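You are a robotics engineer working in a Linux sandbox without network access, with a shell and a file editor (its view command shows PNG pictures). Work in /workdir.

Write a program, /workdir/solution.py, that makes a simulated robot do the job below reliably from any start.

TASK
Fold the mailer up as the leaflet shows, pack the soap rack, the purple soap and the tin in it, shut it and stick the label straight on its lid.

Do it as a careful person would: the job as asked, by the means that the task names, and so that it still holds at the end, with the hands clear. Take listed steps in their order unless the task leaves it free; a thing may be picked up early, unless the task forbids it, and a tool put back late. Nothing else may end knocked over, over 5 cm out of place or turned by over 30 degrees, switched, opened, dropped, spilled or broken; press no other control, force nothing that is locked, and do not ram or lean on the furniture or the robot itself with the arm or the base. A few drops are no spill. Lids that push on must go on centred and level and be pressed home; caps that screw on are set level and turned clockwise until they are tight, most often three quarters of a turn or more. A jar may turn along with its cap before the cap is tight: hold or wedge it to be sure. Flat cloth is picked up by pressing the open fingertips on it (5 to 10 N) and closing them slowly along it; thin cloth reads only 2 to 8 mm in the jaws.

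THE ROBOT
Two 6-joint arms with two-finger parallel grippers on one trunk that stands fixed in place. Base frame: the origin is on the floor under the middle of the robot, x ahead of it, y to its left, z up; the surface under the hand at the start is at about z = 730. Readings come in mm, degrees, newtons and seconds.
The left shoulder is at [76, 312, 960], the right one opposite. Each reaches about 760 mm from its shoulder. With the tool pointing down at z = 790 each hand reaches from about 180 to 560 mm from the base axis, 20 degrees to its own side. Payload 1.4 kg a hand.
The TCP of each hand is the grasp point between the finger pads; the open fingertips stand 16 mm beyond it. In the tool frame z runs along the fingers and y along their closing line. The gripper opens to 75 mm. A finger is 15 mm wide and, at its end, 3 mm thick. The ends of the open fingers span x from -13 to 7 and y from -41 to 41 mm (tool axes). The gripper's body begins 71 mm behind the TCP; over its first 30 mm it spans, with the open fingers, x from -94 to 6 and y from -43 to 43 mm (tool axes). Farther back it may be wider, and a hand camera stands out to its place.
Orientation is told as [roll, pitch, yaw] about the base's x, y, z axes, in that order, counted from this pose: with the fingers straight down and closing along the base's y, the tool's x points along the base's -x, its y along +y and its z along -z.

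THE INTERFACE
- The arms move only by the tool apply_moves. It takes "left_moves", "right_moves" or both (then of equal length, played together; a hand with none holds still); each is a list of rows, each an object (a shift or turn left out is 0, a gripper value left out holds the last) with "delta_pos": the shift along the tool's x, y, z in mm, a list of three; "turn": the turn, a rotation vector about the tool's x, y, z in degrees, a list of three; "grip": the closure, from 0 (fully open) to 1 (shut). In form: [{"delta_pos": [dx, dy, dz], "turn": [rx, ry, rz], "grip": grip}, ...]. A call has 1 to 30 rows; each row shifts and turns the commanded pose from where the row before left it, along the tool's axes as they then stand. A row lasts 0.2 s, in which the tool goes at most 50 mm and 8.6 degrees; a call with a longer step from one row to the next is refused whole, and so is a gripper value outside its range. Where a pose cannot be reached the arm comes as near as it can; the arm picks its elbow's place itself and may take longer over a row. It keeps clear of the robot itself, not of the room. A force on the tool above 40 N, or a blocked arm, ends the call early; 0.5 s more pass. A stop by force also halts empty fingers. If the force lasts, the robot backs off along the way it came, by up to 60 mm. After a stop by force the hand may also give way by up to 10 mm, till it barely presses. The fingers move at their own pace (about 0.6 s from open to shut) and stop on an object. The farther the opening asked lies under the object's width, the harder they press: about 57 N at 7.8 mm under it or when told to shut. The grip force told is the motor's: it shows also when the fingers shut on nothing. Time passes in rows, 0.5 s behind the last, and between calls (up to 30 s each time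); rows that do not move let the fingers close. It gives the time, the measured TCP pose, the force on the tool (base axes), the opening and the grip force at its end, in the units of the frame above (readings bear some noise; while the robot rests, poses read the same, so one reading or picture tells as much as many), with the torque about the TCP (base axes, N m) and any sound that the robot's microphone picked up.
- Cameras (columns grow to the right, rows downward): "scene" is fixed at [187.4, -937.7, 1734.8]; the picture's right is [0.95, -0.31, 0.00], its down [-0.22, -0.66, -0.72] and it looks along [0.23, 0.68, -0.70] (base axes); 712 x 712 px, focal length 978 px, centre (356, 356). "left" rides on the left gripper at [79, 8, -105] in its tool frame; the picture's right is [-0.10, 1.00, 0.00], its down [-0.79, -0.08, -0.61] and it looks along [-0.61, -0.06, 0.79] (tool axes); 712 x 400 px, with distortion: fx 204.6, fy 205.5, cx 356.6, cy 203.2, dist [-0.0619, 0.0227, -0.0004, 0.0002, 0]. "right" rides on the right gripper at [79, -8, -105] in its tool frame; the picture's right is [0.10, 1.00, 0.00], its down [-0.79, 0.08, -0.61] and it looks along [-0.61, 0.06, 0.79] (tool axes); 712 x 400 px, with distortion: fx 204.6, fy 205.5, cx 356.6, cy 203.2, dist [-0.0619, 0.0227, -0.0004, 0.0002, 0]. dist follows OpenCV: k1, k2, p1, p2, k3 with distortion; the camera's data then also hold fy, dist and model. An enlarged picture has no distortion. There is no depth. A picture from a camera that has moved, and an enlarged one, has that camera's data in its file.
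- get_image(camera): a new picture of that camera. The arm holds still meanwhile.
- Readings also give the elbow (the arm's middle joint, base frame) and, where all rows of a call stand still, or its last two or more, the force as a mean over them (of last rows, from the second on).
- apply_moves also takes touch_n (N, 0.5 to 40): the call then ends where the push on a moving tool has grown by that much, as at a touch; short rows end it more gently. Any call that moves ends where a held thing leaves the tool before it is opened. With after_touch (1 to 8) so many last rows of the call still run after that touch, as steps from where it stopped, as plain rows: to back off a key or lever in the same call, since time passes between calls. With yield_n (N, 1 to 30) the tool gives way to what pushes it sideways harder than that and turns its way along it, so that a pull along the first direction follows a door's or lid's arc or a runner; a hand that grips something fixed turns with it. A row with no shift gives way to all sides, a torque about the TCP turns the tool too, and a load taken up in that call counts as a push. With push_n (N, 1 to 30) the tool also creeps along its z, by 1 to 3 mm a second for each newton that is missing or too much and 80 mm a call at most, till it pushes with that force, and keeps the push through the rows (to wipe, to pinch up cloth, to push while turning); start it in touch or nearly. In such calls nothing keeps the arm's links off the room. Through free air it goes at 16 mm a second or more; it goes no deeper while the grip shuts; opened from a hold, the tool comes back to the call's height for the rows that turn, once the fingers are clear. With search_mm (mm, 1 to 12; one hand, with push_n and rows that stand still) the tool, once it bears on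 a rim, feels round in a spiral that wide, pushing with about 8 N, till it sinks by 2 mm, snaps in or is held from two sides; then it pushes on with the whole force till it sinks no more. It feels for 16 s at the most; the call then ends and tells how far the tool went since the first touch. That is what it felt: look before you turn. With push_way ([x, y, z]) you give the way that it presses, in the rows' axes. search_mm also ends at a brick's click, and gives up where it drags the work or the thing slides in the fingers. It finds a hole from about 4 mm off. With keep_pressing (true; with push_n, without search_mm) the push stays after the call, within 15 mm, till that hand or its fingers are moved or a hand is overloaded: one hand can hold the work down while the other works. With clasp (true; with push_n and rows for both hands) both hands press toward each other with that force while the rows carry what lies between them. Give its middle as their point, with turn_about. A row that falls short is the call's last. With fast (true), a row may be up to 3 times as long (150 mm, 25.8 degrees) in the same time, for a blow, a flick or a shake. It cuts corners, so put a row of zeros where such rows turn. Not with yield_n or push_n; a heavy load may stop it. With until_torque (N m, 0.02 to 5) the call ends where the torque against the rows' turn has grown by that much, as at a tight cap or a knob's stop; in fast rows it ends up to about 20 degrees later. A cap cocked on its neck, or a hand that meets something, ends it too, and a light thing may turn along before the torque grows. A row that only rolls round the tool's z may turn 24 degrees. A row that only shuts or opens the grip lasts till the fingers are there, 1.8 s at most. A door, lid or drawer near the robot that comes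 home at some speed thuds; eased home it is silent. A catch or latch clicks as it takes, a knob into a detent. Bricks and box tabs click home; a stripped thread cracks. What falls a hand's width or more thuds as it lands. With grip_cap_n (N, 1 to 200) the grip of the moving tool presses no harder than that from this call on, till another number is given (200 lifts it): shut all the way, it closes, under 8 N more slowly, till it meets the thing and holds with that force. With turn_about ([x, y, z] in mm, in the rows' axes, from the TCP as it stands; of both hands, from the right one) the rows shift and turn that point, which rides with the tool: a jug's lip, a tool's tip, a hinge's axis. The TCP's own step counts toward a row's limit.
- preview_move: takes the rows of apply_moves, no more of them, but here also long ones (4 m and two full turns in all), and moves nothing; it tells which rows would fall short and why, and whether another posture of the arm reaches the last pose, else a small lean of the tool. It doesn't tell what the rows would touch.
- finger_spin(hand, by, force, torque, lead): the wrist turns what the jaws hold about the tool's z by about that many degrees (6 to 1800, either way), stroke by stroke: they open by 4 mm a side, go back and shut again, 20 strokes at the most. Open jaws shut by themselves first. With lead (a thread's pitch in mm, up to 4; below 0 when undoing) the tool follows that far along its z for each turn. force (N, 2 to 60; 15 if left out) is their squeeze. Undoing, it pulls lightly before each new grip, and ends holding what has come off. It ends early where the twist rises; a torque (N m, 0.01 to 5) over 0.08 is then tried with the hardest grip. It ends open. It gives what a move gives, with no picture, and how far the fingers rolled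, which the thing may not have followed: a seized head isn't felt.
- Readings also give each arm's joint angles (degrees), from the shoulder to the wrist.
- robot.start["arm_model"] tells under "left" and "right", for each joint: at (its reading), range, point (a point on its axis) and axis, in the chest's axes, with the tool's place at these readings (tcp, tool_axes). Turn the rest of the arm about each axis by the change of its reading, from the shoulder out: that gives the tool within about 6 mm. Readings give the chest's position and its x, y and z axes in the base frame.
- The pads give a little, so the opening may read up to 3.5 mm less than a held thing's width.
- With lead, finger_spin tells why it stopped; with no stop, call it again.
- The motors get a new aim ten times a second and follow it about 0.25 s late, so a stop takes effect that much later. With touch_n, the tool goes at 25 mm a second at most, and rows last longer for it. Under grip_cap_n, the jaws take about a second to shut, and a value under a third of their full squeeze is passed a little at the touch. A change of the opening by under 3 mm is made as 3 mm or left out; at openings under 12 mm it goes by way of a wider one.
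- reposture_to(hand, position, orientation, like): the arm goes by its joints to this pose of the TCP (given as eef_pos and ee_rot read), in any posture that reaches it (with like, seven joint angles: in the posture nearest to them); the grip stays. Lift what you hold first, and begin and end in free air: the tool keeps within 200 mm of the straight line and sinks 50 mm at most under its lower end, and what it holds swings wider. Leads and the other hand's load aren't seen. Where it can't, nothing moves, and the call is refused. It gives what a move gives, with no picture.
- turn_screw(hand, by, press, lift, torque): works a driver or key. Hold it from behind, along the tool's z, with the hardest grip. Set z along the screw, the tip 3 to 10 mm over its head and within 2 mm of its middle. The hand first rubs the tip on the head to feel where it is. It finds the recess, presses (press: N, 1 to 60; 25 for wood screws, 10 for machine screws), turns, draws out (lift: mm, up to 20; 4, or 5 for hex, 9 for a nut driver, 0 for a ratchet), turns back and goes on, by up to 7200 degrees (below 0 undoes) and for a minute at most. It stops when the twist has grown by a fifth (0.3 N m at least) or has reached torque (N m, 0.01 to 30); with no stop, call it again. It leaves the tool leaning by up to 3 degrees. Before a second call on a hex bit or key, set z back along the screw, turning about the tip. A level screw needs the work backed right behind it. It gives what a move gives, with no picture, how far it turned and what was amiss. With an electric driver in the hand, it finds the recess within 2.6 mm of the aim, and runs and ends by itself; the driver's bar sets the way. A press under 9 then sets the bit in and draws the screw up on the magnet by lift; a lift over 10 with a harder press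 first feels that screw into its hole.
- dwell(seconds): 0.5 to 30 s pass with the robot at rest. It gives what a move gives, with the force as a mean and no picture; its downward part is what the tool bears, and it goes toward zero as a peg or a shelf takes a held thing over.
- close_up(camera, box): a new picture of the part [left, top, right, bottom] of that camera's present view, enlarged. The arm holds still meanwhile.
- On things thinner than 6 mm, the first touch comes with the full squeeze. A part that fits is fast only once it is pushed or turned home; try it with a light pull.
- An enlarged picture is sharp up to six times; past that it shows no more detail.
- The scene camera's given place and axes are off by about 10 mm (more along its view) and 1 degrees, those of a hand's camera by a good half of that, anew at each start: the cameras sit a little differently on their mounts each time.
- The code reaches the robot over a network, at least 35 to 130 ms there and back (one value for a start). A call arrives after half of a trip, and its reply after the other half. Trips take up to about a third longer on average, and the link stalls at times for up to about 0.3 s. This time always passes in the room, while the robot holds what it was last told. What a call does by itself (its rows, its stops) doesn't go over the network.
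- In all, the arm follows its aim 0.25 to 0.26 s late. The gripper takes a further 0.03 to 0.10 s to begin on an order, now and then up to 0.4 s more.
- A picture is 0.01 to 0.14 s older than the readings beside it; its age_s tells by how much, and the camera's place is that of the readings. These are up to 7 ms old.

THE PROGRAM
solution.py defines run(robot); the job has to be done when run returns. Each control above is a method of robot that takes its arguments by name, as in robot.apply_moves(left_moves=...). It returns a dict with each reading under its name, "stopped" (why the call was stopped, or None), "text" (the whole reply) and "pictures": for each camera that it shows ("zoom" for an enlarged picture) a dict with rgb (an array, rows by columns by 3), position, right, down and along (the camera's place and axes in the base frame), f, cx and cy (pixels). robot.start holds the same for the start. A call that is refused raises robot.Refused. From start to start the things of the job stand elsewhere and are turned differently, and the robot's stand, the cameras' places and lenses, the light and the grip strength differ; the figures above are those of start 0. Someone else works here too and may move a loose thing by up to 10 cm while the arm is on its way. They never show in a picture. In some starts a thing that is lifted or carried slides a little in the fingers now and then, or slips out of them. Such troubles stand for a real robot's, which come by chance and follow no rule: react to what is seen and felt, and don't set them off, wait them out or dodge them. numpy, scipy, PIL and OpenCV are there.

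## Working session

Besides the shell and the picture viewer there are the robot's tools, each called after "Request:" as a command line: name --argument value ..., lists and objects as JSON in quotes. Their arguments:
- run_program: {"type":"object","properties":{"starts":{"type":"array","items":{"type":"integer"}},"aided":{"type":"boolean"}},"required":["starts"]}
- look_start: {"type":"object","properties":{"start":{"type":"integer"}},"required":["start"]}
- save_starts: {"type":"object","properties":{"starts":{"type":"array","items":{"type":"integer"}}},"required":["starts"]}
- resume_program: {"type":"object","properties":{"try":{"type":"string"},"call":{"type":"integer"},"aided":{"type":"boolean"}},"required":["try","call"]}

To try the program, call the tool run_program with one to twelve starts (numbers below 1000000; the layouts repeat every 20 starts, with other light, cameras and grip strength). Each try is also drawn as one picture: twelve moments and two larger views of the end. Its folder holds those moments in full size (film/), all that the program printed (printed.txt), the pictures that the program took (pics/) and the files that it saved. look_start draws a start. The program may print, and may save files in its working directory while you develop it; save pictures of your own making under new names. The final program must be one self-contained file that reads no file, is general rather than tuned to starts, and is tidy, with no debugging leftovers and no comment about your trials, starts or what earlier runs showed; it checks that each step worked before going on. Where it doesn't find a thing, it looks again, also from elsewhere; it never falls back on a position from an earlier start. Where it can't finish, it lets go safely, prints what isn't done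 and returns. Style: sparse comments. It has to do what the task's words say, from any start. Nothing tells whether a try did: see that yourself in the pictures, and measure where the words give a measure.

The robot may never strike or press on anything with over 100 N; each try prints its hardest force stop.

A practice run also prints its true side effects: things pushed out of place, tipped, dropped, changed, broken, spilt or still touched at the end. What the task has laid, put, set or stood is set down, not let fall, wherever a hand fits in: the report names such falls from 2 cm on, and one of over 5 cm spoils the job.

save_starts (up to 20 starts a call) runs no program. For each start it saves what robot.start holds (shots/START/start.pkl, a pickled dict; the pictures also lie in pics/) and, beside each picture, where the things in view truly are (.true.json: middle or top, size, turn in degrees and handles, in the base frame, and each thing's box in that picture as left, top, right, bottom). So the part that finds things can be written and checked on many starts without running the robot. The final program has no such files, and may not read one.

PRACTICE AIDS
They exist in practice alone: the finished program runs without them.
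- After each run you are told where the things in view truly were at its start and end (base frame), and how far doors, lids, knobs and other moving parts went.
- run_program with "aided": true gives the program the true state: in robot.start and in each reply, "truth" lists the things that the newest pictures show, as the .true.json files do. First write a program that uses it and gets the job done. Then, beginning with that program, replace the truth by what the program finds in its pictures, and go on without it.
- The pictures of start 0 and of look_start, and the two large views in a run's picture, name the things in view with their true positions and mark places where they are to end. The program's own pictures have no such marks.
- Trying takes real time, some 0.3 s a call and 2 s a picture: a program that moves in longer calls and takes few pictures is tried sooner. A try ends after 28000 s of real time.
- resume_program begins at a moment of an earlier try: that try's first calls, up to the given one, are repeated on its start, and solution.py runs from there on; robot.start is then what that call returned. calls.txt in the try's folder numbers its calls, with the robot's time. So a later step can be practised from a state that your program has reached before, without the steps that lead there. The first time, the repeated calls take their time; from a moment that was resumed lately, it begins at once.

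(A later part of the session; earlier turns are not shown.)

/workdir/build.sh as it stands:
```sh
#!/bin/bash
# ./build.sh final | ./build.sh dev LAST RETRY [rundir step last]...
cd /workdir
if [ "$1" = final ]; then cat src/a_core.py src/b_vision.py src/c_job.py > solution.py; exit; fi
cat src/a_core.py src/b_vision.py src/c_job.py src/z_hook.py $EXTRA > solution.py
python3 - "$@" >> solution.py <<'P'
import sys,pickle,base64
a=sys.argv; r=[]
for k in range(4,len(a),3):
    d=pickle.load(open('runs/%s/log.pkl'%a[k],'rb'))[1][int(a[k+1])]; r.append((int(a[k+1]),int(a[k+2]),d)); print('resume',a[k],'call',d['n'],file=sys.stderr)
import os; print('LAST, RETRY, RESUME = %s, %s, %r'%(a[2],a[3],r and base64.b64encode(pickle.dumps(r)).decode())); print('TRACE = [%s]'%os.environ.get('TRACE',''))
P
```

```bash
cd /workdir && python3 dev/fake.py 3 '[26]' 1 2>&1 | cut -c1-140 | tail -28; ./build.sh dev 99 1; python3 -m pyflakes solution.py 2>/dev/null | head
```

```text
1 shut:592 l  n18 m29 b176 z183,242 g363 {} {}
1 shut:594 l  n5 m24 b297 z186,241 g304 {} {}
1 shut:599 l  n5 m24 b262 z179,235 g304 {} {}
1 shut:599 l  n3 m23 b248 z169,223 g306 {} {}
1 shut:599 l  n3 m23 b242 z158,209 g304 {'L': 2, 'TF': 2} {}
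1 shut:599 l  n3 m23 b242 z145,191 g302 {'L': -7, 'TF': -12, 'LLW': 11} {}
1 shut:599 l  n2 m23 b242 z145,191 g303 {'L': -6, 'TF': -12, 'LLW': 11} {}
1 shut:599 l  n4 m23 b219 z139,186 g304 {'L': 5, 'TF': -12, 'LLW': 12} {}
1 shut:599 l  n3 m23 b202 z127,174 g308 {'L': -29, 'TF': -21, 'LLW': 1} {}
1 shut:599 l  n3 m22 b183 z110,159 g313 {'L': -26, 'TF': -16, 'LLW': -12} {}
1 shut:599 l  n2 m22 b173 z95,145 g323 {'L': -10, 'TF': -23, 'LLW': -18} {}
1 shut:599 l  n2 m22 b165 z85,135 g330 {'L': 0, 'TF': -30, 'LLW': -20} {}
1 shut:599 l  n2 m22 b154 z75,125 g337 {'FW': 11, 'L': 8, 'TF': -31, 'LLW': -24, 'LOW': 15, 'LWT': 15} {}
1 shut:602 l  n2 m22 b156 z72,123 g338 {'FW': 5, 'L': 13, 'TF': -31, 'LLW': -25} {}
1 shut:602 l  n1 m22 b158 z71,122 g335 {'FW': 1, 'L': 12, 'TF': -27, 'LLW': -23} {}
1 shut:602 l  n2 m22 b152 z71,121 g333 {'FW': 2, 'L': 9, 'TF': -30, 'LLW': -23} {}
1 shut:602 l  n2 m22 b143 z71,121 g333 {'FW': 13, 'L': 6, 'TF': -31, 'LLW': -22} {}
1 shut:602 l  n2 m22 b141 z66,116 g333 {'L': 9, 'TF': -23, 'LLW': -24} {}
1 shut:602 l  n2 m22 b139 z61,111 g335 {'L': 12, 'TF': -3, 'LLW': -23, 'LWT': 12, 'LOW': 13, 'LIW': 13} {}
1 shut:604 l  n22 m22 b139 z62,112 g327 {'L': 9, 'TF': -31, 'LLW': -26, 'LOW': 13, 'LWT': 12, 'LIW': 13} {}
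1 look:143 l J n13 m28 b163 z194,260 g332 {} {}
1 time 615.4000000000001
```

Request:
run_program --starts '[10,9,24,25,26,28,31,34,36,37,38,39]' --aided true

```text
start 10: the program ran to its end; ended at 900 s after 567 calls; force stops 0; side effects: none; picture: runs/080_start10/film.png
truly, at the start (base frame, mm): mailer middle [411.0, -102.0, 731.0], turned -58.0 degrees; soap rack middle [549.0, 253.0, 750.0], turned -96.0 degrees; mailer inside top [415.0, -100.0, 733.0], turned -58.0 degrees; purple soap middle [379.0, 263.0, 750.0], turned -89.0 degrees; tin middle [464.0, 258.0, 750.0], turned -103.0 degrees; label middle [453.0, -390.0, 806.0], turned -90.0 degrees; mailer front wall middle [343.0, -144.0, 731.0], turned to -0.0 degrees (shut 90.0, open 0.0); mailer left front ear middle [292.0, -59.0, 731.0], turned to -0.0 degrees (shut 90.0, open 0.0); mailer right front ear middle [397.0, -229.0, 731.0], turned to -0.0 degrees (shut 90.0, open 0.0); mailer left outer wall middle [349.0, -2.0, 731.0], turned to -0.0 degrees (shut 90.0, open 0.0); mailer right outer wall middle [473.0, -203.0, 731.0], turned to -0.0 degrees (shut 90.0, open 0.0); mailer left wall top middle [329.0, 30.0, 731.0], turned to -0.0 degrees (shut 90.0, open 0.0); mailer back wall middle [480.0, -60.0, 731.0], turned to -0.0 degrees (shut 90.0, open 0.0); mailer right wall top middle [493.0, -235.0, 731.0], turned to -0.0 degrees (shut 90.0, open 0.0); mailer left inner wall middle [310.0, 62.0, 731.0], turned to -0.0 degrees (shut 90.0, open 0.0); mailer left back ear middle [426.0, 24.0, 731.0], turned to 0.0 degrees (shut 90.0, open 0.0)
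truly, at the end (base frame, mm): mailer middle [381.0, 55.0, 731.0], turned -104.0 degrees; mailer inside top [385.0, 54.0, 733.0], turned -104.0 degrees; purple soap middle [386.0, 62.0, 757.0], turned -15.0 degrees; tin middle [385.0, 62.0, 774.0], turned -120.0 degrees; label middle [378.0, 31.0, 800.0], turned -103.0 degrees; mailer left wall top middle [400.0, 133.0, 800.0], turned to 93.8 degrees (shut 90.0, open 0.0); label feeder middle [490.0, -390.0, 767.0], turned -90.0 degrees; mailer left front ear middle [375.0, 139.0, 765.0], turned to 89.4 degrees (shut 90.0, open 0.0); order board middle [464.0, 258.0, 736.0], turned -93.0 degrees; mailer left outer wall middle [401.0, 136.0, 766.0], turned to 89.6 degrees (shut 90.0, open 0.0); mailer left lid wing middle [401.0, 125.0, 774.0], turned to 89.1 degrees (shut 90.0, open 0.0); mailer left inner wall middle [399.0, 129.0, 766.0], turned to 85.6 degrees (shut 90.0, open 0.0); mailer lid middle [382.0, 55.0, 799.0], turned to 91.4 degrees (shut 90.0, open 0.0); mailer front wall middle [337.0, 66.0, 766.0], turned to 89.3 degrees (shut 90.0, open 0.0); mailer tuck flap middle [340.0, 65.0, 766.0], turned to 88.2 degrees (shut 90.0, open 0.0); mailer right wall top middle [363.0, -23.0, 800.0], turned to 94.4 degrees (shut 90.0, open 0.0)
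truly, parts that move: mailer front wall turns from 90 (shut) to 0 (open) degrees: -0 at the start, -7.3 to 139 on the way, 89.3 at the end; mailer left front ear turns from 90 (shut) to 0 (open) degrees: -0 at the start, -1.2 to 139.7 on the way, 89.4 at the end; mailer right front ear turns from 90 (shut) to 0 (open) degrees: -0 at the start, -6.5 to 150.9 on the way, 89.4 at the end; mailer left outer wall turns from 90 (shut) to 0 (open) degrees: -0 at the start, -1.7 to 90.4 on the way, 89.6 at the end; mailer right outer wall turns from 90 (shut) to 0 (open) degrees: -0 at the start, -1.9 to 90.4 on the way, 89.6 at the end; mailer left wall top turns from 90 (shut) to 0 (open) degrees: -0 at the start, -0 to 99.3 on the way, 93.8 at the end; mailer back wall turns from 90 (shut) to 0 (open) degrees: -0 at the start, -2.6 to 139.1 on the way, 91.1 at the end; mailer right wall top turns from 90 (shut) to 0 (open) degrees: -0 at the start, -0 to 99.8 on the way, 94.4 at the end
BW92/90 LW5/-0 RFE90/86
12 [232] 375s the right front ear: 398,34,1 t0 RFE86 L-31
  swept right back ear 148 None
  [255] q0.78 d-4,-6,-0.6 BW91/89 L-34/-31 LW10/-0 RBE90/?
13 [255] 405s the right back ear: 398,34,1 t0 RFE86 L-31
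  [279] STOP stopped in row 7 (right hand): the held thing left the tool; the comma
  [282] heard: click
  [295] q0.65 d-4,-6,-1.0 BW90/89
14 [295] 470s the right wall: 401,27,1 t1 RT95 RI85
  [302] q0.69 d-2,-5,-1.1
15 [302] 479s turning the mailer: 389,47,-20 t0 RT95 RI85
  [317] q0.75 d-3,-5,-1.2 L-39/? TF74/?
16 [317] 506s the tuck flap: 392,48,-19 t0 RT95 RI85
  swept right wing 155 91.1
  [334] q0.75 d-2,-5,-0.9 L-39/? RW91/?
17 [334] 533s the right wing: 391,48,-19 t0 RT95 RI85
18 [343] 552s changing hands again: 396,48,-19 t1 RT95 LI86 RI85
  [350] q0.77 d-2,-4,-1.1
19 [350] 562s urning the mailer back: 388,13,11 t0 RT95 LI86 RI85
  swept left wing 155 86.2
  [365] q0.78 d-3,-2,-1.7 L-39/? LW88/?
20 [365] 588s the left wing: 388,12,11 t0 RT95 LI86 RI85
  [372] q0.77 d-2,-3,-1.2
21 [372] 598s tting the mailer ready: 391,46,-13 t1 RT95 LI86 RI85
22 [376] 607s letting the mailer go: 395,50,-13 t0 LI86 LW86 L-37 TF70
  found [546.5 246.2 751.9  81.9] ([549.0, 253.0, 750.0], -6.0)
  [401] q0.88 d-4,-2,-1.7 TF74/70
23 [401] 642s packing the soap rack: 400,49,-13 t0 LI86 LW86 L-37 TF70
  found [379.9 259.9 742.9  89.2] ([379.0, 263.0, 750.0], 1.0)
  [428] q0.86 d-4,-2,-0.8 L-40/-37 TF74/70
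24 [428] 679s acking the purple soap: 401,49,-14 t0 LI86 LW86 L-37 TF70
  found [463.9 253.  743.   -0. ] ([464.0, 258.0, 750.0], -13.0)
  [452] q0.85 d-4,-2,-0.8 L-41/-37 TF74/70
25 [452] 708s packing the tin: 401,49,-14 t0 LI86 LW86 L-37 TF70
  [453] q0.86 d-3,-2,-0.7 L-41/-37 TF74/70
  [478] q0.78 d-2,-2,-2.0 L72/91 TF116/88 LW85/89
26 [478] 758s tucking the flap in: 385,55,-13 t0 LT94 LI86
  [492] q0.85 d-1,-0,-1.6 LW85/89
27 [492] 785s pressing the lid home: 385,54,-13 t0 LT94 LI86
  found [ 441.5 -397.8  805.3   -1.1] ([453.0, -390.0, 806.0], 0.0)
28 [506] 806s taking the label: 385,54,-13 t0 LT94 LI86
  in hand [ 19. -11. 113.] y0 t43 true [ 19. -14. 110.] y1 t42
29 [511] 816s g the label to the lid: 385,54,-13 t0 LT94 RT94 RI85
30 [531] 847s laying the label on: 381,55,-14 t0 LT94 LI86
  [533] q0.87 d-2,-2,-0.8 L96/91 LW85/89
31 [563] 895s pressing the label on: 381,55,-14 t0 LT94 RT94 RI85
  [565] q0.86 d-1,-0,-0.5 LW85/89
32 [566] 898s checking the lid: 381,55,-14 t0 LT94 LI86
33 [567] 900s clearing the hands: 381,55,-14 t0 LT94 LI86

start 9: the program ran to its end; ended at 906 s after 587 calls; force stops 1, the hardest at 40 N; side effects: none; picture: runs/080_start9/film.png
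truly, at the start (base frame, mm): mailer middle [428.0, -51.0, 731.0], turned -129.0 degrees; soap rack middle [531.0, 275.0, 750.0], turned -82.0 degrees; mailer inside top [431.0, -53.0, 733.0], turned -129.0 degrees; purple soap middle [364.0, 243.0, 750.0], turned -75.0 degrees; tin middle [448.0, 259.0, 750.0], turned -89.0 degrees; label middle [453.0, -390.0, 806.0], turned -90.0 degrees; order board middle [448.0, 259.0, 736.0], turned -79.0 degrees; mailer left front ear middle [430.0, 76.0, 731.0], turned to -0.0 degrees (shut 90.0, open 0.0); mailer front wall middle [366.0, -1.0, 731.0], turned to -0.0 degrees (shut 90.0, open 0.0); mailer left wall top middle [526.0, 71.0, 731.0], turned to -0.0 degrees (shut 90.0, open 0.0); mailer left outer wall middle [502.0, 41.0, 731.0], turned to -0.0 degrees (shut 90.0, open 0.0); mailer left inner wall middle [549.0, 99.0, 731.0], turned to -0.0 degrees (shut 90.0, open 0.0); label feeder middle [490.0, -390.0, 767.0], turned -90.0 degrees; mailer right inner wall middle [308.0, -201.0, 731.0], turned to -0.0 degrees (shut 90.0, open 0.0); mailer right front ear middle [305.0, -80.0, 731.0], turned to -0.0 degrees (shut 90.0, open 0.0); mailer left back ear middle [552.0, -22.0, 731.0], turned to 0.0 degrees (shut 90.0, open 0.0)
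truly, at the end (base frame, mm): mailer middle [369.0, 41.0, 731.0], turned -101.0 degrees; mailer inside top [373.0, 40.0, 733.0], turned -101.0 degrees; purple soap middle [379.0, 48.0, 757.0], turned -12.0 degrees; tin middle [376.0, 48.0, 774.0], turned -108.0 degrees; label middle [365.0, 13.0, 800.0], turned -101.0 degrees; mailer left wall top middle [385.0, 120.0, 800.0], turned to 91.6 degrees (shut 90.0, open 0.0); label feeder middle [490.0, -390.0, 767.0], turned -90.0 degrees; order board middle [448.0, 259.0, 736.0], turned -79.0 degrees; mailer left front ear middle [359.0, 125.0, 765.0], turned to 89.4 degrees (shut 90.0, open 0.0); mailer left outer wall middle [385.0, 123.0, 766.0], turned to 89.6 degrees (shut 90.0, open 0.0); mailer left lid wing middle [386.0, 112.0, 774.0], turned to 89.1 degrees (shut 90.0, open 0.0); mailer left inner wall middle [384.0, 116.0, 767.0], turned to 87.8 degrees (shut 90.0, open 0.0); mailer right wall top middle [353.0, -37.0, 801.0], turned to 84.1 degrees (shut 90.0, open 0.0); mailer lid middle [369.0, 41.0, 799.0], turned to 91.4 degrees (shut 90.0, open 0.0); mailer front wall middle [324.0, 50.0, 766.0], turned to 89.3 degrees (shut 90.0, open 0.0); mailer tuck flap middle [327.0, 50.0, 766.0], turned to 88.2 degrees (shut 90.0, open 0.0)
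truly, parts that move: mailer left front ear turns from 90 (shut) to 0 (open) degrees: -0 at the start, -1.2 to 145.3 on the way, 89.4 at the end; mailer front wall turns from 90 (shut) to 0 (open) degrees: -0 at the start, -6.1 to 140.5 on the way, 89.3 at the end; mailer left wall top turns from 90 (shut) to 0 (open) degrees: -0 at the start, -0 to 100 on the way, 91.6 at the end; mailer left outer wall turns from 90 (shut) to 0 (open) degrees: -0 at the start, -1.8 to 90.4 on the way, 89.6 at the end; mailer left inner wall turns from 90 (shut) to 0 (open) degrees: -0 at the start, -0 to 107 on the way, 87.8 at the end; mailer right inner wall turns from 90 (shut) to 0 (open) degrees: -0 at the start, -0 to 110.6 on the way, 95.2 at the end; mailer right front ear turns from 90 (shut) to 0 (open) degrees: -0 at the start, -10.6 to 154 on the way, 89.4 at the end; mailer left back ear turns from 90 (shut) to 0 (open) degrees: 0 at the start, -0.6 to 142 on the way, 89.4 at the end
t hand): the held thing left the tool; the comma
  [281] heard: click
  [291] q0.73 d+5,-3,-0.8 BW88/89 L-12/-16
14 [291] 455s the right wall: 394,27,1 t1 L-16
  [297] q0.79 d+6,-0,-1.3 L-12/-16
15 [297] 463s turning the mailer: 380,44,-20 t1 L-16
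  [312] q0.76 d+6,-1,-1.8 L-34/? TF69/?
16 [312] 489s the tuck flap: 382,44,-19 t1 RI95
  swept right wing 159 91.3
  [331] q0.78 d+6,-1,-0.7 L-35/? RW92/?
17 [331] 517s the right wing: 382,44,-20 t1 RI95
18 [340] 536s changing hands again: 382,44,-20 t1 RI95 RT84
  [346] q0.74 d+4,-2,-1.6
19 [346] 545s urning the mailer back: 375,11,12 t0 RI95 RT84
  swept left wing 156 90.8
  [363] q0.77 d+4,-1,-1.3 L-40/? LW92/?
20 [363] 572s the left wing: 375,11,11 t0 RI95 RT84
  [370] q0.80 d+5,+0,-1.3 RW96/91
21 [370] 582s tting the mailer ready: 385,41,-13 t0 RI95 RT84
22 [374] 590s letting the mailer go: 387,45,-12 t0 L-36 TF67
  found [537.2 271.7 751.9 -83.9] ([531.0, 275.0, 750.0], 8.0)
  [400] q0.85 d+5,+1,-1.5 L-39/-35 TF71/67
23 [400] 627s packing the soap rack: 387,35,-13 t0 L-35 TF67
  found [372.7 244.3 742.9 -76.5] ([364.0, 243.0, 750.0], 15.0)
  [426] q0.87 d+5,+1,-1.5 L-39/-35 TF71/67
24 [426] 661s acking the purple soap: 387,35,-13 t0 L-35 TF67
  found [455.7 258.8 743.    0. ] ([448.0, 259.0, 750.0], 1.0)
  [451] q0.85 d+5,+1,-1.5 L-39/-35 TF71/67
25 [451] 690s packing the tin: 387,35,-13 t0 L-35 TF67
  [452] q0.84 d+5,+1,-1.5 L-39/-35 TF71/67
  [477] q0.73 d+5,+1,-1.5 L71/92 TF117/88
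26 [477] 741s tucking the flap in: 371,38,-12 t0
  [491] q0.81 d+6,+2,-1.0 L85/91
27 [491] 767s pressing the lid home: 371,38,-12 t0
  found [ 444.4 -398.9  805.3   -1.3] ([453.0, -390.0, 806.0], 0.0)
  [504] STOP stopped in row 2 (right hand): the force on the tool passed its limit 
  !! Setback stopped in row 2 (right hand): the force on the tool passed its limit at 40 N (the readings are from after the stop); the commanded pose is now the measured one
28 [504] 782s taking the label: 371,38,-12 t0
  found [ 445.4 -399.3  805.2   -1.9] ([455.0, -390.0, 805.0], -1.0)
28 [526] 814s taking the label: 371,38,-12 t0
  [528] anchor right
  in hand [ 20. -12. 117.] y-1 t42 true [ 20. -16. 112.] y0 t41
29 [533] 825s g the label to the lid: 371,38,-12 t0 RI95 RT84
30 [552] 855s laying the label on: 369,42,-11 t0
  [554] q0.81 d+4,+2,-1.6 L92/92
31 [583] 900s pressing the label on: 369,41,-11 t0 RI95 RT84
  [585] q0.81 d+6,+3,-1.2 L85/91
32 [586] 904s checking the lid: 369,41,-11 t0
33 [587] 906s clearing the hands: 369,41,-11 t0 RT84

start 24: the program ran to its end; ended at 903 s after 569 calls; force stops 0; side effects: none; picture: runs/080_start24/film.png
truly, at the start (base frame, mm): mailer middle [380.0, -53.0, 731.0], turned -72.0 degrees; soap rack middle [545.0, 260.0, 750.0], turned -93.0 degrees; mailer inside top [384.0, -52.0, 733.0], turned -72.0 degrees; purple soap middle [375.0, 260.0, 750.0], turned -86.0 degrees; tin middle [460.0, 260.0, 750.0], turned -100.0 degrees; label middle [431.0, -389.0, 806.0], turned -97.0 degrees; mailer front wall middle [304.0, -77.0, 731.0], turned to -0.0 degrees (shut 90.0, open 0.0); mailer right front ear middle [336.0, -172.0, 731.0], turned to -0.0 degrees (shut 90.0, open 0.0); mailer right outer wall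 middle [417.0, -165.0, 731.0], turned to -0.0 degrees (shut 90.0, open 0.0); mailer right wall top middle [428.0, -201.0, 731.0], turned to -0.0 degrees (shut 90.0, open 0.0); mailer left front ear middle [275.0, 18.0, 731.0], turned to -0.0 degrees (shut 90.0, open 0.0); mailer right inner wall middle [440.0, -236.0, 731.0], turned to -0.0 degrees (shut 90.0, open 0.0); mailer right back ear middle [485.0, -124.0, 731.0], turned to 0.0 degrees (shut 90.0, open 0.0); mailer back wall middle [456.0, -28.0, 731.0], turned to -0.0 degrees (shut 90.0, open 0.0); mailer left outer wall middle [344.0, 59.0, 731.0], turned to -0.0 degrees (shut 90.0, open 0.0); mailer left wall top middle [332.0, 95.0, 731.0], turned to 0.0 degrees (shut 90.0, open 0.0)
truly, at the end (base frame, mm): mailer middle [395.0, 50.0, 731.0], turned -103.0 degrees; mailer inside top [398.0, 50.0, 733.0], turned -103.0 degrees; purple soap middle [398.0, 56.0, 757.0], turned -15.0 degrees; tin middle [394.0, 56.0, 774.0], turned -117.0 degrees; label middle [389.0, 29.0, 800.0], turned -105.0 degrees; label feeder middle [467.0, -394.0, 767.0], turned -97.0 degrees; mailer left wall top middle [412.0, 129.0, 800.0], turned to 94.3 degrees (shut 90.0, open 0.0); order board middle [460.0, 260.0, 736.0], turned -90.0 degrees; mailer left front ear middle [387.0, 134.0, 765.0], turned to 89.4 degrees (shut 90.0, open 0.0); mailer left outer wall middle [413.0, 132.0, 766.0], turned to 89.6 degrees (shut 90.0, open 0.0); mailer left lid wing middle [413.0, 119.0, 774.0], turned to 91.7 degrees (shut 90.0, open 0.0); mailer left inner wall middle [412.0, 125.0, 766.0], turned to 85.1 degrees (shut 90.0, open 0.0); mailer lid middle [395.0, 50.0, 799.0], turned to 91.4 degrees (shut 90.0, open 0.0); mailer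 front wall middle [350.0, 61.0, 766.0], turned to 89.3 degrees (shut 90.0, open 0.0); mailer tuck flap middle [353.0, 60.0, 766.0], turned to 88.2 degrees (shut 90.0, open 0.0); mailer right wall top middle [377.0, -28.0, 800.0], turned to 91.8 degrees (shut 90.0, open 0.0)
truly, parts that move: mailer front wall turns from 90 (shut) to 0 (open) degrees: -0 at the start, -10.1 to 139.5 on the way, 89.3 at the end; mailer right front ear turns from 90 (shut) to 0 (open) degrees: -0 at the start, -7.1 to 148.2 on the way, 89.4 at the end; mailer right outer wall turns from 90 (shut) to 0 (open) degrees: -0 at the start, -1.9 to 90.4 on the way, 89.6 at the end; mailer right wall top turns from 90 (shut) to 0 (open) degrees: -0 at the start, -0 to 99.3 on the way, 91.8 at the end; mailer left front ear turns from 90 (shut) to 0 (open) degrees: -0 at the start, -1.2 to 143.1 on the way, 89.4 at the end; mailer right inner wall turns from 90 (shut) to 0 (open) degrees: -0 at the start, -0 to 106.4 on the way, 87.6 at the end; mailer right back ear turns from 90 (shut) to 0 (open) degrees: 0 at the start, -1.4 to 152.9 on the way, 89.4 at the end; mailer back wall turns from 90 (shut) to 0 (open) degrees: -0 at the start, -3.4 to 127.4 on the way, 91.1 at the end
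85.2
  [239] q0.75 d-11,-1,-0.4 BW91/90 RFE85/85
12 [239] 385s the right front ear: 406,31,1 t0 RFE85 L-30
  swept right back ear 147 None
  [260] q0.76 d-11,-2,-0.4 BW90/89 RBE89/?
13 [260] 412s the right back ear: 406,32,1 t0 RFE85 L-30
  [281] STOP stopped in row 3 (right hand): the held thing left the tool; the comma
  [289] heard: click
  [299] q0.69 d-11,-1,-0.5 BW90/89
14 [299] 475s the right wall: 410,25,0 t1 L-30
  [305] q0.75 d-11,+0,-1.1
15 [305] 483s turning the mailer: 394,43,-20 t0 L-30
  [318] q0.75 d-11,+0,-1.4 L-39/? TF75/?
16 [318] 507s the tuck flap: 396,44,-19 t0
  swept right wing 158 94.6
  [336] q0.75 d-11,-1,-1.2 L-40/? RW95/?
17 [336] 536s the right wing: 396,45,-19 t0
18 [345] 555s changing hands again: 397,45,-19 t1 LI85 RW95
  [350] q0.77 d-11,-1,-1.5
19 [350] 564s urning the mailer back: 392,9,12 t0 LI85 RW94
  swept left wing 159 91.8
  [366] q0.76 d-12,-1,-1.3 L-42/? LW93/?
20 [366] 590s the left wing: 393,8,11 t0 LI85 RW94
  [373] q0.77 d-12,+1,-1.6 RW99/94
21 [373] 600s tting the mailer ready: 401,42,-13 t0 LI85 RW94
22 [377] 608s letting the mailer go: 404,46,-13 t0 LT94 LI85 L-37 TF70 RW94
  found [532.7 257.4 751.9  85.7] ([545.0, 260.0, 750.0], -3.0)
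  [403] q0.82 d-12,+0,-1.1 L-42/-37 TF74/70 RW98/94
23 [403] 646s packing the soap rack: 408,46,-14 t0 LT94 LI85 L-37 TF70 RW94
  found [365.4 260.  742.9 -87.1] ([375.0, 260.0, 750.0], 4.0)
  [430] q0.80 d-12,+0,-1.2 L-42/-37 TF74/70 RW98/94
24 [430] 682s acking the purple soap: 408,46,-14 t0 LT94 LI85 L-37 TF70 RW94
  found [449.7 258.3 743.   -0. ] ([460.0, 260.0, 750.0], -10.0)
  [455] q0.81 d-12,+0,-1.2 L-42/-37 TF75/70 RW98/94
25 [455] 713s packing the tin: 408,46,-14 t0 LT94 LI85 L-37 TF70 RW94
  [456] q0.81 d-12,+0,-1.2 L-42/-37 TF74/70 RW98/94
  [481] q0.77 d-12,+1,-1.1 L75/92 TF116/88
26 [481] 762s tucking the flap in: 395,51,-13 t0 LT94 LI85
  [495] q0.85 d-11,+3,-0.7
27 [495] 789s pressing the lid home: 395,50,-13 t0 LT94 LI85
  found [ 412.  -393.6  805.3   -8.2] ([431.0, -389.0, 806.0], -7.0)
28 [509] 810s taking the label: 395,50,-13 t0 LT94 LI85
  in hand [  6. -19. 114.] y3 t49 true [  5. -15. 116.] y1 t51
29 [514] 819s g the label to the lid: 395,50,-13 t0 LT94 RW94
30 [534] 851s laying the label on: 395,50,-13 t0 LT94 LI85
  [536] q0.85 d-12,+1,-0.9 L91/92
31 [565] 897s pressing the label on: 395,50,-13 t0 LT94 RW94
  [567] q0.87 d-11,+3,-0.5
32 [568] 900s checking the lid: 395,50,-13 t0 LT94 LI85
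33 [569] 902s clearing the hands: 395,50,-13 t0 LT94 LI85

start 25: the program ran to its end; ended at 924 s after 567 calls; force stops 0; side effects: none; picture: runs/080_start25/film.png
truly, at the start (base frame, mm): mailer middle [433.0, -77.0, 731.0], turned -74.0 degrees; soap rack middle [529.0, 256.0, 750.0], turned -93.0 degrees; mailer inside top [437.0, -76.0, 733.0], turned -74.0 degrees; purple soap middle [359.0, 254.0, 750.0], turned -86.0 degrees; tin middle [444.0, 255.0, 750.0], turned -100.0 degrees; label middle [442.0, -396.0, 806.0], turned -88.0 degrees; mailer left inner wall middle [380.0, 108.0, 731.0], turned to -0.0 degrees (shut 90.0, open 0.0); mailer left wall top middle [390.0, 73.0, 731.0], turned to -0.0 degrees (shut 90.0, open 0.0); order board middle [444.0, 255.0, 736.0], turned -90.0 degrees; mailer left outer wall middle [400.0, 36.0, 731.0], turned to -0.0 degrees (shut 90.0, open 0.0); mailer front wall middle [356.0, -99.0, 731.0], turned to -0.0 degrees (shut 90.0, open 0.0); mailer left front ear middle [330.0, -3.0, 731.0], turned to -0.0 degrees (shut 90.0, open 0.0); mailer left back ear middle [481.0, 40.0, 731.0], turned to 0.0 degrees (shut 90.0, open 0.0); mailer right front ear middle [385.0, -195.0, 731.0], turned to -0.0 degrees (shut 90.0, open 0.0); mailer left lid wing middle [557.0, 59.0, 731.0], turned to 0.0 degrees (shut 90.0, open 0.0); mailer right outer wall middle [465.0, -191.0, 731.0], turned to -0.0 degrees (shut 90.0, open 0.0)
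truly, at the end (base frame, mm): mailer middle [383.0, 49.0, 731.0], turned -103.0 degrees; mailer inside top [387.0, 48.0, 733.0], turned -103.0 degrees; purple soap middle [389.0, 54.0, 757.0], turned -14.0 degrees; tin middle [384.0, 55.0, 774.0], turned -118.0 degrees; label middle [378.0, 25.0, 800.0], turned -103.0 degrees; label feeder middle [479.0, -395.0, 767.0], turned -88.0 degrees; mailer left wall top middle [401.0, 127.0, 800.0], turned to 93.8 degrees (shut 90.0, open 0.0); order board middle [444.0, 255.0, 736.0], turned -90.0 degrees; mailer left front ear middle [375.0, 133.0, 765.0], turned to 89.4 degrees (shut 90.0, open 0.0); mailer left outer wall middle [401.0, 131.0, 766.0], turned to 89.6 degrees (shut 90.0, open 0.0); mailer left lid wing middle [401.0, 118.0, 774.0], turned to 90.7 degrees (shut 90.0, open 0.0); mailer left inner wall middle [400.0, 124.0, 766.0], turned to 85.6 degrees (shut 90.0, open 0.0); mailer lid middle [383.0, 49.0, 798.0], turned to 91.5 degrees (shut 90.0, open 0.0); mailer front wall middle [338.0, 59.0, 766.0], turned to 89.3 degrees (shut 90.0, open 0.0); mailer tuck flap middle [341.0, 59.0, 766.0], turned to 88.1 degrees (shut 90.0, open 0.0); mailer right wall top middle [365.0, -29.0, 800.0], turned to 94.1 degrees (shut 90.0, open 0.0)
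truly, parts that move: mailer left inner wall turns from 90 (shut) to 0 (open) degrees: -0 at the start, -0 to 108.4 on the way, 85.6 at the end; mailer left wall top turns from 90 (shut) to 0 (open) degrees: -0 at the start, -0 to 99.5 on the way, 93.8 at the end; mailer left outer wall turns from 90 (shut) to 0 (open) degrees: -0 at the start, -1.6 to 90.4 on the way, 89.6 at the end; mailer front wall turns from 90 (shut) to 0 (open) degrees: -0 at the start, -5.3 to 140.2 on the way, 89.3 at the end; mailer left front ear turns from 90 (shut) to 0 (open) degrees: -0 at the start, -1.2 to 149.1 on the way, 89.4 at the end; mailer left back ear turns from 90 (shut) to 0 (open) degrees: 0 at the start, -2.9 to 140.5 on the way, 89.4 at the end; mailer right front ear turns from 90 (shut) to 0 (open) degrees: -0 at the start, -9.6 to 159.1 on the way, 89.4 at the end; mailer left lid wing turns from 90 (shut) to 0 (open) degrees: 0 at the start, -10.1 to 155.2 on the way, 90.7 at the end
 400,32,1 t0 L-24
  swept right front ear 162 90.9
  [236] q0.75 d-5,-4,-0.6 BW93/91 L-28/-24 RFE96/91
12 [236] 391s the right front ear: 402,34,3 t0 L-24
  swept right back ear 150 86.6
  [256] q0.74 d-6,-4,-0.8 BW90/88 RBE89/?
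13 [256] 419s the right back ear: 402,34,3 t0 L-24
  [284] heard: click
  [295] q0.69 d-5,-4,-0.6 BW90/89
14 [295] 482s the right wall: 403,30,1 t0 RI85 L-24
  [300] q0.75 d-4,-3,-0.8
15 [300] 490s turning the mailer: 390,47,-20 t0 RI85 L-24
  [315] q0.71 d-5,-3,-0.5 L-37/? TF72/?
16 [315] 517s the tuck flap: 392,48,-20 t0 RI85 RT94
  swept right wing 154 91.3
  [332] q0.73 d-5,-3,-0.1 L-38/? RW91/?
17 [332] 544s the right wing: 392,48,-20 t0 RI85 RT94
18 [341] 564s changing hands again: 394,47,-19 t1 LI86 RI85 RT94
  [348] q0.67 d-4,-3,-1.3
19 [348] 574s urning the mailer back: 391,11,10 t0 LI86 RI85 RT94
  swept left wing 157 90.8
  [365] q0.70 d-5,-3,-1.8 L-39/? LW88/?
20 [365] 603s the left wing: 391,11,10 t0 LI86 RI85 RT94
  [372] q0.70 d-4,-1,-1.5
21 [372] 612s tting the mailer ready: 396,43,-13 t1 LI86 RI85 RT94
22 [376] 622s letting the mailer go: 399,46,-14 t0 LI86 LT94 L-36 TF68
  found [521.  252.1 751.9  86.3] ([529.0, 256.0, 750.0], -3.0)
  [402] q0.80 d-6,-1,-0.4 L-41/-36 TF72/68 RW95/91
23 [402] 660s packing the soap rack: 402,46,-15 t0 LI86 LT94 L-36 TF68
  found [354.5 252.9 742.9 -86.5] ([359.0, 254.0, 750.0], 4.0)
  [428] q0.83 d-6,-1,-0.4 L-42/-36 TF73/68
24 [428] 698s acking the purple soap: 402,46,-15 t0 LI86 LT94 L-36 TF68
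  found [438.3 251.8 743.   -0. ] ([444.0, 255.0, 750.0], -10.0)
  [453] q0.80 d-6,-1,-0.5 L-42/-36 TF73/68
25 [453] 729s packing the tin: 402,46,-15 t0 LI86 LT94 L-36 TF68
  [454] q0.80 d-5,-1,-0.4 L-42/-36 TF72/68 RW94/91
  [479] q0.75 d-5,-1,-1.1 L71/92 TF115/88 LW86/91
26 [479] 780s tucking the flap in: 385,50,-13 t0 LI86 LT94
  [493] q0.83 d-3,+2,-0.7 LW86/91
27 [493] 807s pressing the lid home: 385,50,-13 t0 LI86 LT94
  found [ 429.5 -403.9  805.5    1.2] ([442.0, -396.0, 806.0], 2.0)
28 [507] 829s taking the label: 385,50,-13 t0 LI86 LT94
  in hand [ 14. -11. 114.] y-1 t42 true [ 13. -13. 112.] y-1 t42
29 [513] 839s g the label to the lid: 385,50,-13 t0 LT94 RI85 RT94
30 [532] 871s laying the label on: 383,49,-13 t0 LI86 LT94
  [534] q0.81 d-6,-1,-0.6 L86/92 LW86/91
31 [563] 918s pressing the label on: 383,49,-13 t0 LT94 RI85 RT94
  [565] q0.81 d-4,+2,-0.3 L87/92 LW86/91
32 [566] 921s checking the lid: 383,49,-13 t0 LI86 LT94
33 [567] 924s clearing the hands: 383,49,-13 t0 LI86 LT94

start 26: the program ran to its end; ended at 884 s after 568 calls; force stops 0; side effects: none; picture: runs/080_start26/film.png
truly, at the start (base frame, mm): mailer middle [396.0, -96.0, 731.0], turned -85.0 degrees; soap rack middle [529.0, 255.0, 750.0], turned -96.0 degrees; mailer inside top [400.0, -96.0, 733.0], turned -85.0 degrees; purple soap middle [360.0, 263.0, 750.0], turned -89.0 degrees; tin middle [444.0, 259.0, 750.0], turned -103.0 degrees; label middle [457.0, -390.0, 806.0], turned -94.0 degrees; mailer right front ear middle [326.0, -202.0, 731.0], turned to -0.0 degrees (shut 90.0, open 0.0); mailer front wall middle [316.0, -102.0, 731.0], turned to -0.0 degrees (shut 90.0, open 0.0); mailer right outer wall middle [406.0, -213.0, 731.0], turned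 to -0.0 degrees (shut 90.0, open 0.0); order board middle [444.0, 259.0, 736.0], turned -93.0 degrees; mailer left inner wall middle [380.0, 96.0, 731.0], turned to -0.0 degrees (shut 90.0, open 0.0); mailer right wall top middle [409.0, -251.0, 731.0], turned to -0.0 degrees (shut 90.0, open 0.0); mailer right back ear middle [482.0, -189.0, 731.0], turned to 0.0 degrees (shut 90.0, open 0.0); mailer left wall top middle [383.0, 59.0, 731.0], turned to -0.0 degrees (shut 90.0, open 0.0); mailer back wall middle [476.0, -89.0, 731.0], turned to -0.0 degrees (shut 90.0, open 0.0); mailer right inner wall middle [412.0, -288.0, 731.0], turned to -0.0 degrees (shut 90.0, open 0.0)
truly, at the end (base frame, mm): mailer middle [365.0, 38.0, 731.0], turned -116.0 degrees; soap rack middle [382.0, 60.0, 741.0], turned -25.0 degrees; mailer inside top [369.0, 36.0, 733.0], turned -116.0 degrees; purple soap middle [377.0, 44.0, 757.0], turned -28.0 degrees; tin middle [375.0, 43.0, 774.0], turned -130.0 degrees; label middle [357.0, 17.0, 800.0], turned -115.0 degrees; order board middle [445.0, 259.0, 736.0], turned -93.0 degrees; mailer left wall top middle [400.0, 110.0, 800.0], turned to 94.6 degrees (shut 90.0, open 0.0); label feeder middle [494.0, -392.0, 767.0], turned -94.0 degrees; mailer left front ear middle [376.0, 121.0, 765.0], turned to 89.4 degrees (shut 90.0, open 0.0); mailer left outer wall middle [401.0, 113.0, 766.0], turned to 89.6 degrees (shut 90.0, open 0.0); mailer left lid wing middle [399.0, 102.0, 774.0], turned to 89.3 degrees (shut 90.0, open 0.0); mailer left inner wall middle [398.0, 107.0, 766.0], turned to 84.8 degrees (shut 90.0, open 0.0); mailer front wall middle [324.0, 58.0, 766.0], turned to 89.3 degrees (shut 90.0, open 0.0); mailer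 tuck flap middle [326.0, 57.0, 766.0], turned to 88.3 degrees (shut 90.0, open 0.0); mailer lid middle [365.0, 38.0, 799.0], turned to 91.3 degrees (shut 90.0, open 0.0)
truly, parts that move: mailer right front ear turns from 90 (shut) to 0 (open) degrees: -0 at the start, -8 to 155.1 on the way, 89.4 at the end; mailer front wall turns from 90 (shut) to 0 (open) degrees: -0 at the start, -9 to 139.7 on the way, 89.3 at the end; mailer right outer wall turns from 90 (shut) to 0 (open) degrees: -0 at the start, -2 to 90.3 on the way, 89.6 at the end; mailer left inner wall turns from 90 (shut) to 0 (open) degrees: -0 at the start, -0 to 109.6 on the way, 84.8 at the end; mailer right wall top turns from 90 (shut) to 0 (open) degrees: -0 at the start, -0 to 98.2 on the way, 94.6 at the end; mailer right back ear turns from 90 (shut) to 0 (open) degrees: 0 at the start, -1.2 to 148.7 on the way, 89.4 at the end; mailer left wall top turns from 90 (shut) to 0 (open) degrees: -0 at the start, -0 to 98.5 on the way, 94.6 at the end; mailer back wall turns from 90 (shut) to 0 (open) degrees: -0 at the start, -2.7 to 138.1 on the way, 91.1 at the end
3/88
12 [239] 378s the right front ear: 398,25,1 t0 L-22
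  swept right back ear 147 86.0
  [261] q0.77 d-3,+5,+1.2 BW91/89 L-26/-22 RBE87/?
13 [261] 405s the right back ear: 398,25,0 t0 L-22
  [281] STOP stopped in row 2 (right hand): the held thing left the tool; the comma
  [285] heard: click
  [295] q0.74 d-2,+7,+0.9 BW89/89
14 [295] 459s the right wall: 399,22,-1 t1 RI85 L-22
  [302] q0.74 d-1,+6,+0.3
15 [302] 468s turning the mailer: 387,37,-21 t0 RI85 L-22
  [315] q0.74 d-2,+6,+0.7 L-37/? TF72/?
16 [315] 492s the tuck flap: 390,40,-21 t0 RT95 RI85
  swept right wing 157 89.2
  [334] q0.75 d-2,+6,+0.7 L-38/? RW89/?
17 [334] 521s the right wing: 389,40,-21 t0 RT95 RI85
18 [343] 540s changing hands again: 389,41,-20 t1 RT95 RI85
  [348] q0.78 d+1,+6,+0.0
19 [348] 549s urning the mailer back: 381,4,11 t0 RT95 RI85
  swept left wing 162 93.1
  [365] q0.78 d-1,+7,+0.6 L-38/? LW94/?
20 [365] 576s the left wing: 382,3,10 t0 RT95 RI85
  [372] q0.80 d-1,+8,+0.9
21 [372] 585s tting the mailer ready: 392,32,-16 t0 RT95 RI85
22 [376] 594s letting the mailer go: 396,37,-15 t0 L-37 TF69
  found [520.5 263.6 751.9  84.3] ([529.0, 255.0, 750.0], -6.0)
  [404] q0.82 d-2,+10,+0.9 L-41/-37 TF72/69 LW87/79
23 [404] 632s packing the soap rack: 386,28,-21 t0 LW79 L-37 TF69
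  found [353.8 271.  742.9  91.7] ([360.0, 263.0, 750.0], 1.0)
  [430] q0.80 d-1,+9,+0.8 L-41/-37 TF72/69 LW85/79
24 [430] 667s acking the purple soap: 386,28,-21 t0 LW79 L-37 TF69
  found [437.4 266.8 743.    0. ] ([445.0, 259.0, 750.0], -13.0)
  [435] anchor left
  [456] q0.80 d-1,+9,+0.9 L-41/-37 TF72/69 LW84/79
25 [456] 696s packing the tin: 386,28,-21 t0 LW79 L-37 TF69
  [457] q0.86 d-1,+9,+0.8 L-42/-37 TF72/69
  [482] q0.82 d-1,+8,+0.4 L51/52 TF115/111 LW79/89
26 [482] 747s tucking the flap in: 367,36,-25 t0 LI85 LT95 L52 TF111
  [496] q0.86 d-0,+11,+0.6 L87/91 LW80/89
27 [496] 772s pressing the lid home: 367,36,-25 t0 LI85 LT95
  found [ 458.  -385.8  805.5   -3. ] ([457.0, -390.0, 806.0], -4.0)
28 [510] 793s taking the label: 367,36,-25 t0 LI85 LT95
  in hand [ 11. -15. 115.] y-1 t42 true [ 11. -16. 114.] y-1 t42
29 [515] 803s g the label to the lid: 367,36,-25 t0 RT95 LT95 RI85
30 [535] 834s laying the label on: 365,38,-26 t0 LI85 LT95
  [537] q0.84 d-1,+7,+0.8 L101/91 LW79/89
31 [564] 878s pressing the label on: 365,38,-26 t0 RT95 LT95 RI85
  [566] q0.85 d-0,+10,+1.0 L88/91 LW80/89
32 [567] 882s checking the lid: 365,38,-26 t0 LI85 LT95
33 [568] 884s clearing the hands: 365,38,-26 t0 LI85 LT95

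start 28: the program ran to its end; ended at 362 s after 215 calls; force stops 0; side effects: none; picture: runs/080_start28/film.png
truly, at the start (base frame, mm): mailer middle [418.0, -85.0, 731.0], turned -84.0 degrees; soap rack middle [563.0, 266.0, 750.0], turned -88.0 degrees; mailer inside top [422.0, -85.0, 733.0], turned -84.0 degrees; purple soap middle [394.0, 252.0, 750.0], turned -81.0 degrees; tin middle [479.0, 259.0, 750.0], turned -95.0 degrees; label middle [437.0, -385.0, 806.0], turned -100.0 degrees; mailer front wall middle [339.0, -94.0, 731.0], turned to -0.0 degrees (shut 90.0, open 0.0); mailer left inner wall middle [397.0, 106.0, 731.0], turned to -0.0 degrees (shut 90.0, open 0.0); mailer right front ear middle [351.0, -193.0, 731.0], turned to -0.0 degrees (shut 90.0, open 0.0); mailer left wall top middle [401.0, 70.0, 731.0], turned to -0.0 degrees (shut 90.0, open 0.0); mailer left front ear middle [329.0, 5.0, 731.0], turned to -0.0 degrees (shut 90.0, open 0.0); mailer left outer wall middle [405.0, 32.0, 731.0], turned to -0.0 degrees (shut 90.0, open 0.0); order board middle [479.0, 259.0, 736.0], turned -85.0 degrees; mailer right outer wall middle [431.0, -203.0, 731.0], turned to -0.0 degrees (shut 90.0, open 0.0); mailer right wall top middle [435.0, -240.0, 731.0], turned to -0.0 degrees (shut 90.0, open 0.0); mailer left back ear middle [485.0, 22.0, 731.0], turned to 0.0 degrees (shut 90.0, open 0.0)
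truly, at the end (base frame, mm): mailer middle [380.0, -88.0, 732.0], turned -77.0 degrees; soap rack middle [563.0, 266.0, 750.0], turned -88.0 degrees; mailer inside top [384.0, -87.0, 733.0], turned -77.0 degrees; purple soap middle [394.0, 252.0, 750.0], turned -81.0 degrees; tin middle [479.0, 259.0, 750.0], turned -95.0 degrees; label middle [437.0, -385.0, 806.0], turned -100.0 degrees; mailer right front ear middle [357.0, -195.0, 764.0], turned to -1.2 degrees (shut 90.0, open 0.0); mailer right inner wall middle [423.0, -276.0, 734.0], turned to 1.2 degrees (shut 90.0, open 0.0); mailer right wall top middle [415.0, -240.0, 732.0], turned to 1.2 degrees (shut 90.0, open 0.0); label feeder middle [473.0, -392.0, 767.0], turned -100.0 degrees; mailer right outer wall middle [407.0, -203.0, 732.0], turned to 0.6 degrees (shut 90.0, open 0.0); order board middle [479.0, 259.0, 736.0], turned -85.0 degrees; mailer front wall middle [335.0, -98.0, 766.0], turned to 88.8 degrees (shut 90.0, open 0.0); mailer right back ear middle [463.0, -171.0, 760.0], turned to -1.2 degrees (shut 90.0, open 0.0); mailer right lid wing middle [511.0, -157.0, 819.0], turned to 0.0 degrees (shut 90.0, open 0.0); mailer back wall middle [441.0, -74.0, 762.0], turned to 61.2 degrees (shut 90.0, open 0.0)
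truly, parts that move: mailer front wall turns from 90 (shut) to 0 (open) degrees: -0 at the start, -7.5 to 140.1 on the way, 88.8 at the end; mailer left inner wall turns from 90 (shut) to 0 (open) degrees: -0 at the start, -0 to 109.9 on the way, 84.6 at the end; mailer right front ear turns from 90 (shut) to 0 (open) degrees: -0 at the start, -9.2 to 0.1 on the way, -1.2 at the end; mailer left wall top turns from 90 (shut) to 0 (open) degrees: -0 at the start, -0 to 99.8 on the way, 94.8 at the end; mailer left front ear turns from 90 (shut) to 0 (open) degrees: -0 at the start, -1.2 to 150.3 on the way, 89.4 at the end; mailer left outer wall turns from 90 (shut) to 0 (open) degrees: -0 at the start, -1.6 to 90.4 on the way, 89.6 at the end; mailer right outer wall turns from 90 (shut) to 0 (open) degrees: -0 at the start, -1.7 to 3 on the way, 0.6 at the end; mailer right wall top turns from 90 (shut) to 0 (open) degrees: -0 at the start, -0 to 3 on the way, 1.2 at the end
  [37] q0.99 d+2,+5,+1.1
0 [37] 75s finding the blank: 418,-85,6 t0
  [38] q0.99 d+2,+5,+1.1
  [48] q0.87 d-0,+2,+0.6
1 [48] 92s  the blank to the edge: 310,-87,-1 t0
2 [56] 110s picking the blank up: 307,-86,0 t14 LW25 L5
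3 [63] 127s aking it in both hands: 429,-71,30 t29
  [102] q0.78 d+1,+7,+0.3 BW71/69 L-23/-22
4 [102] 183s he front and back wall: 399,-77,-1 t1 BW69 L-22
  swept left front ear 160 85.8
  [122] q0.81 d+2,+6,+0.9 BW70/69 LFE88/86
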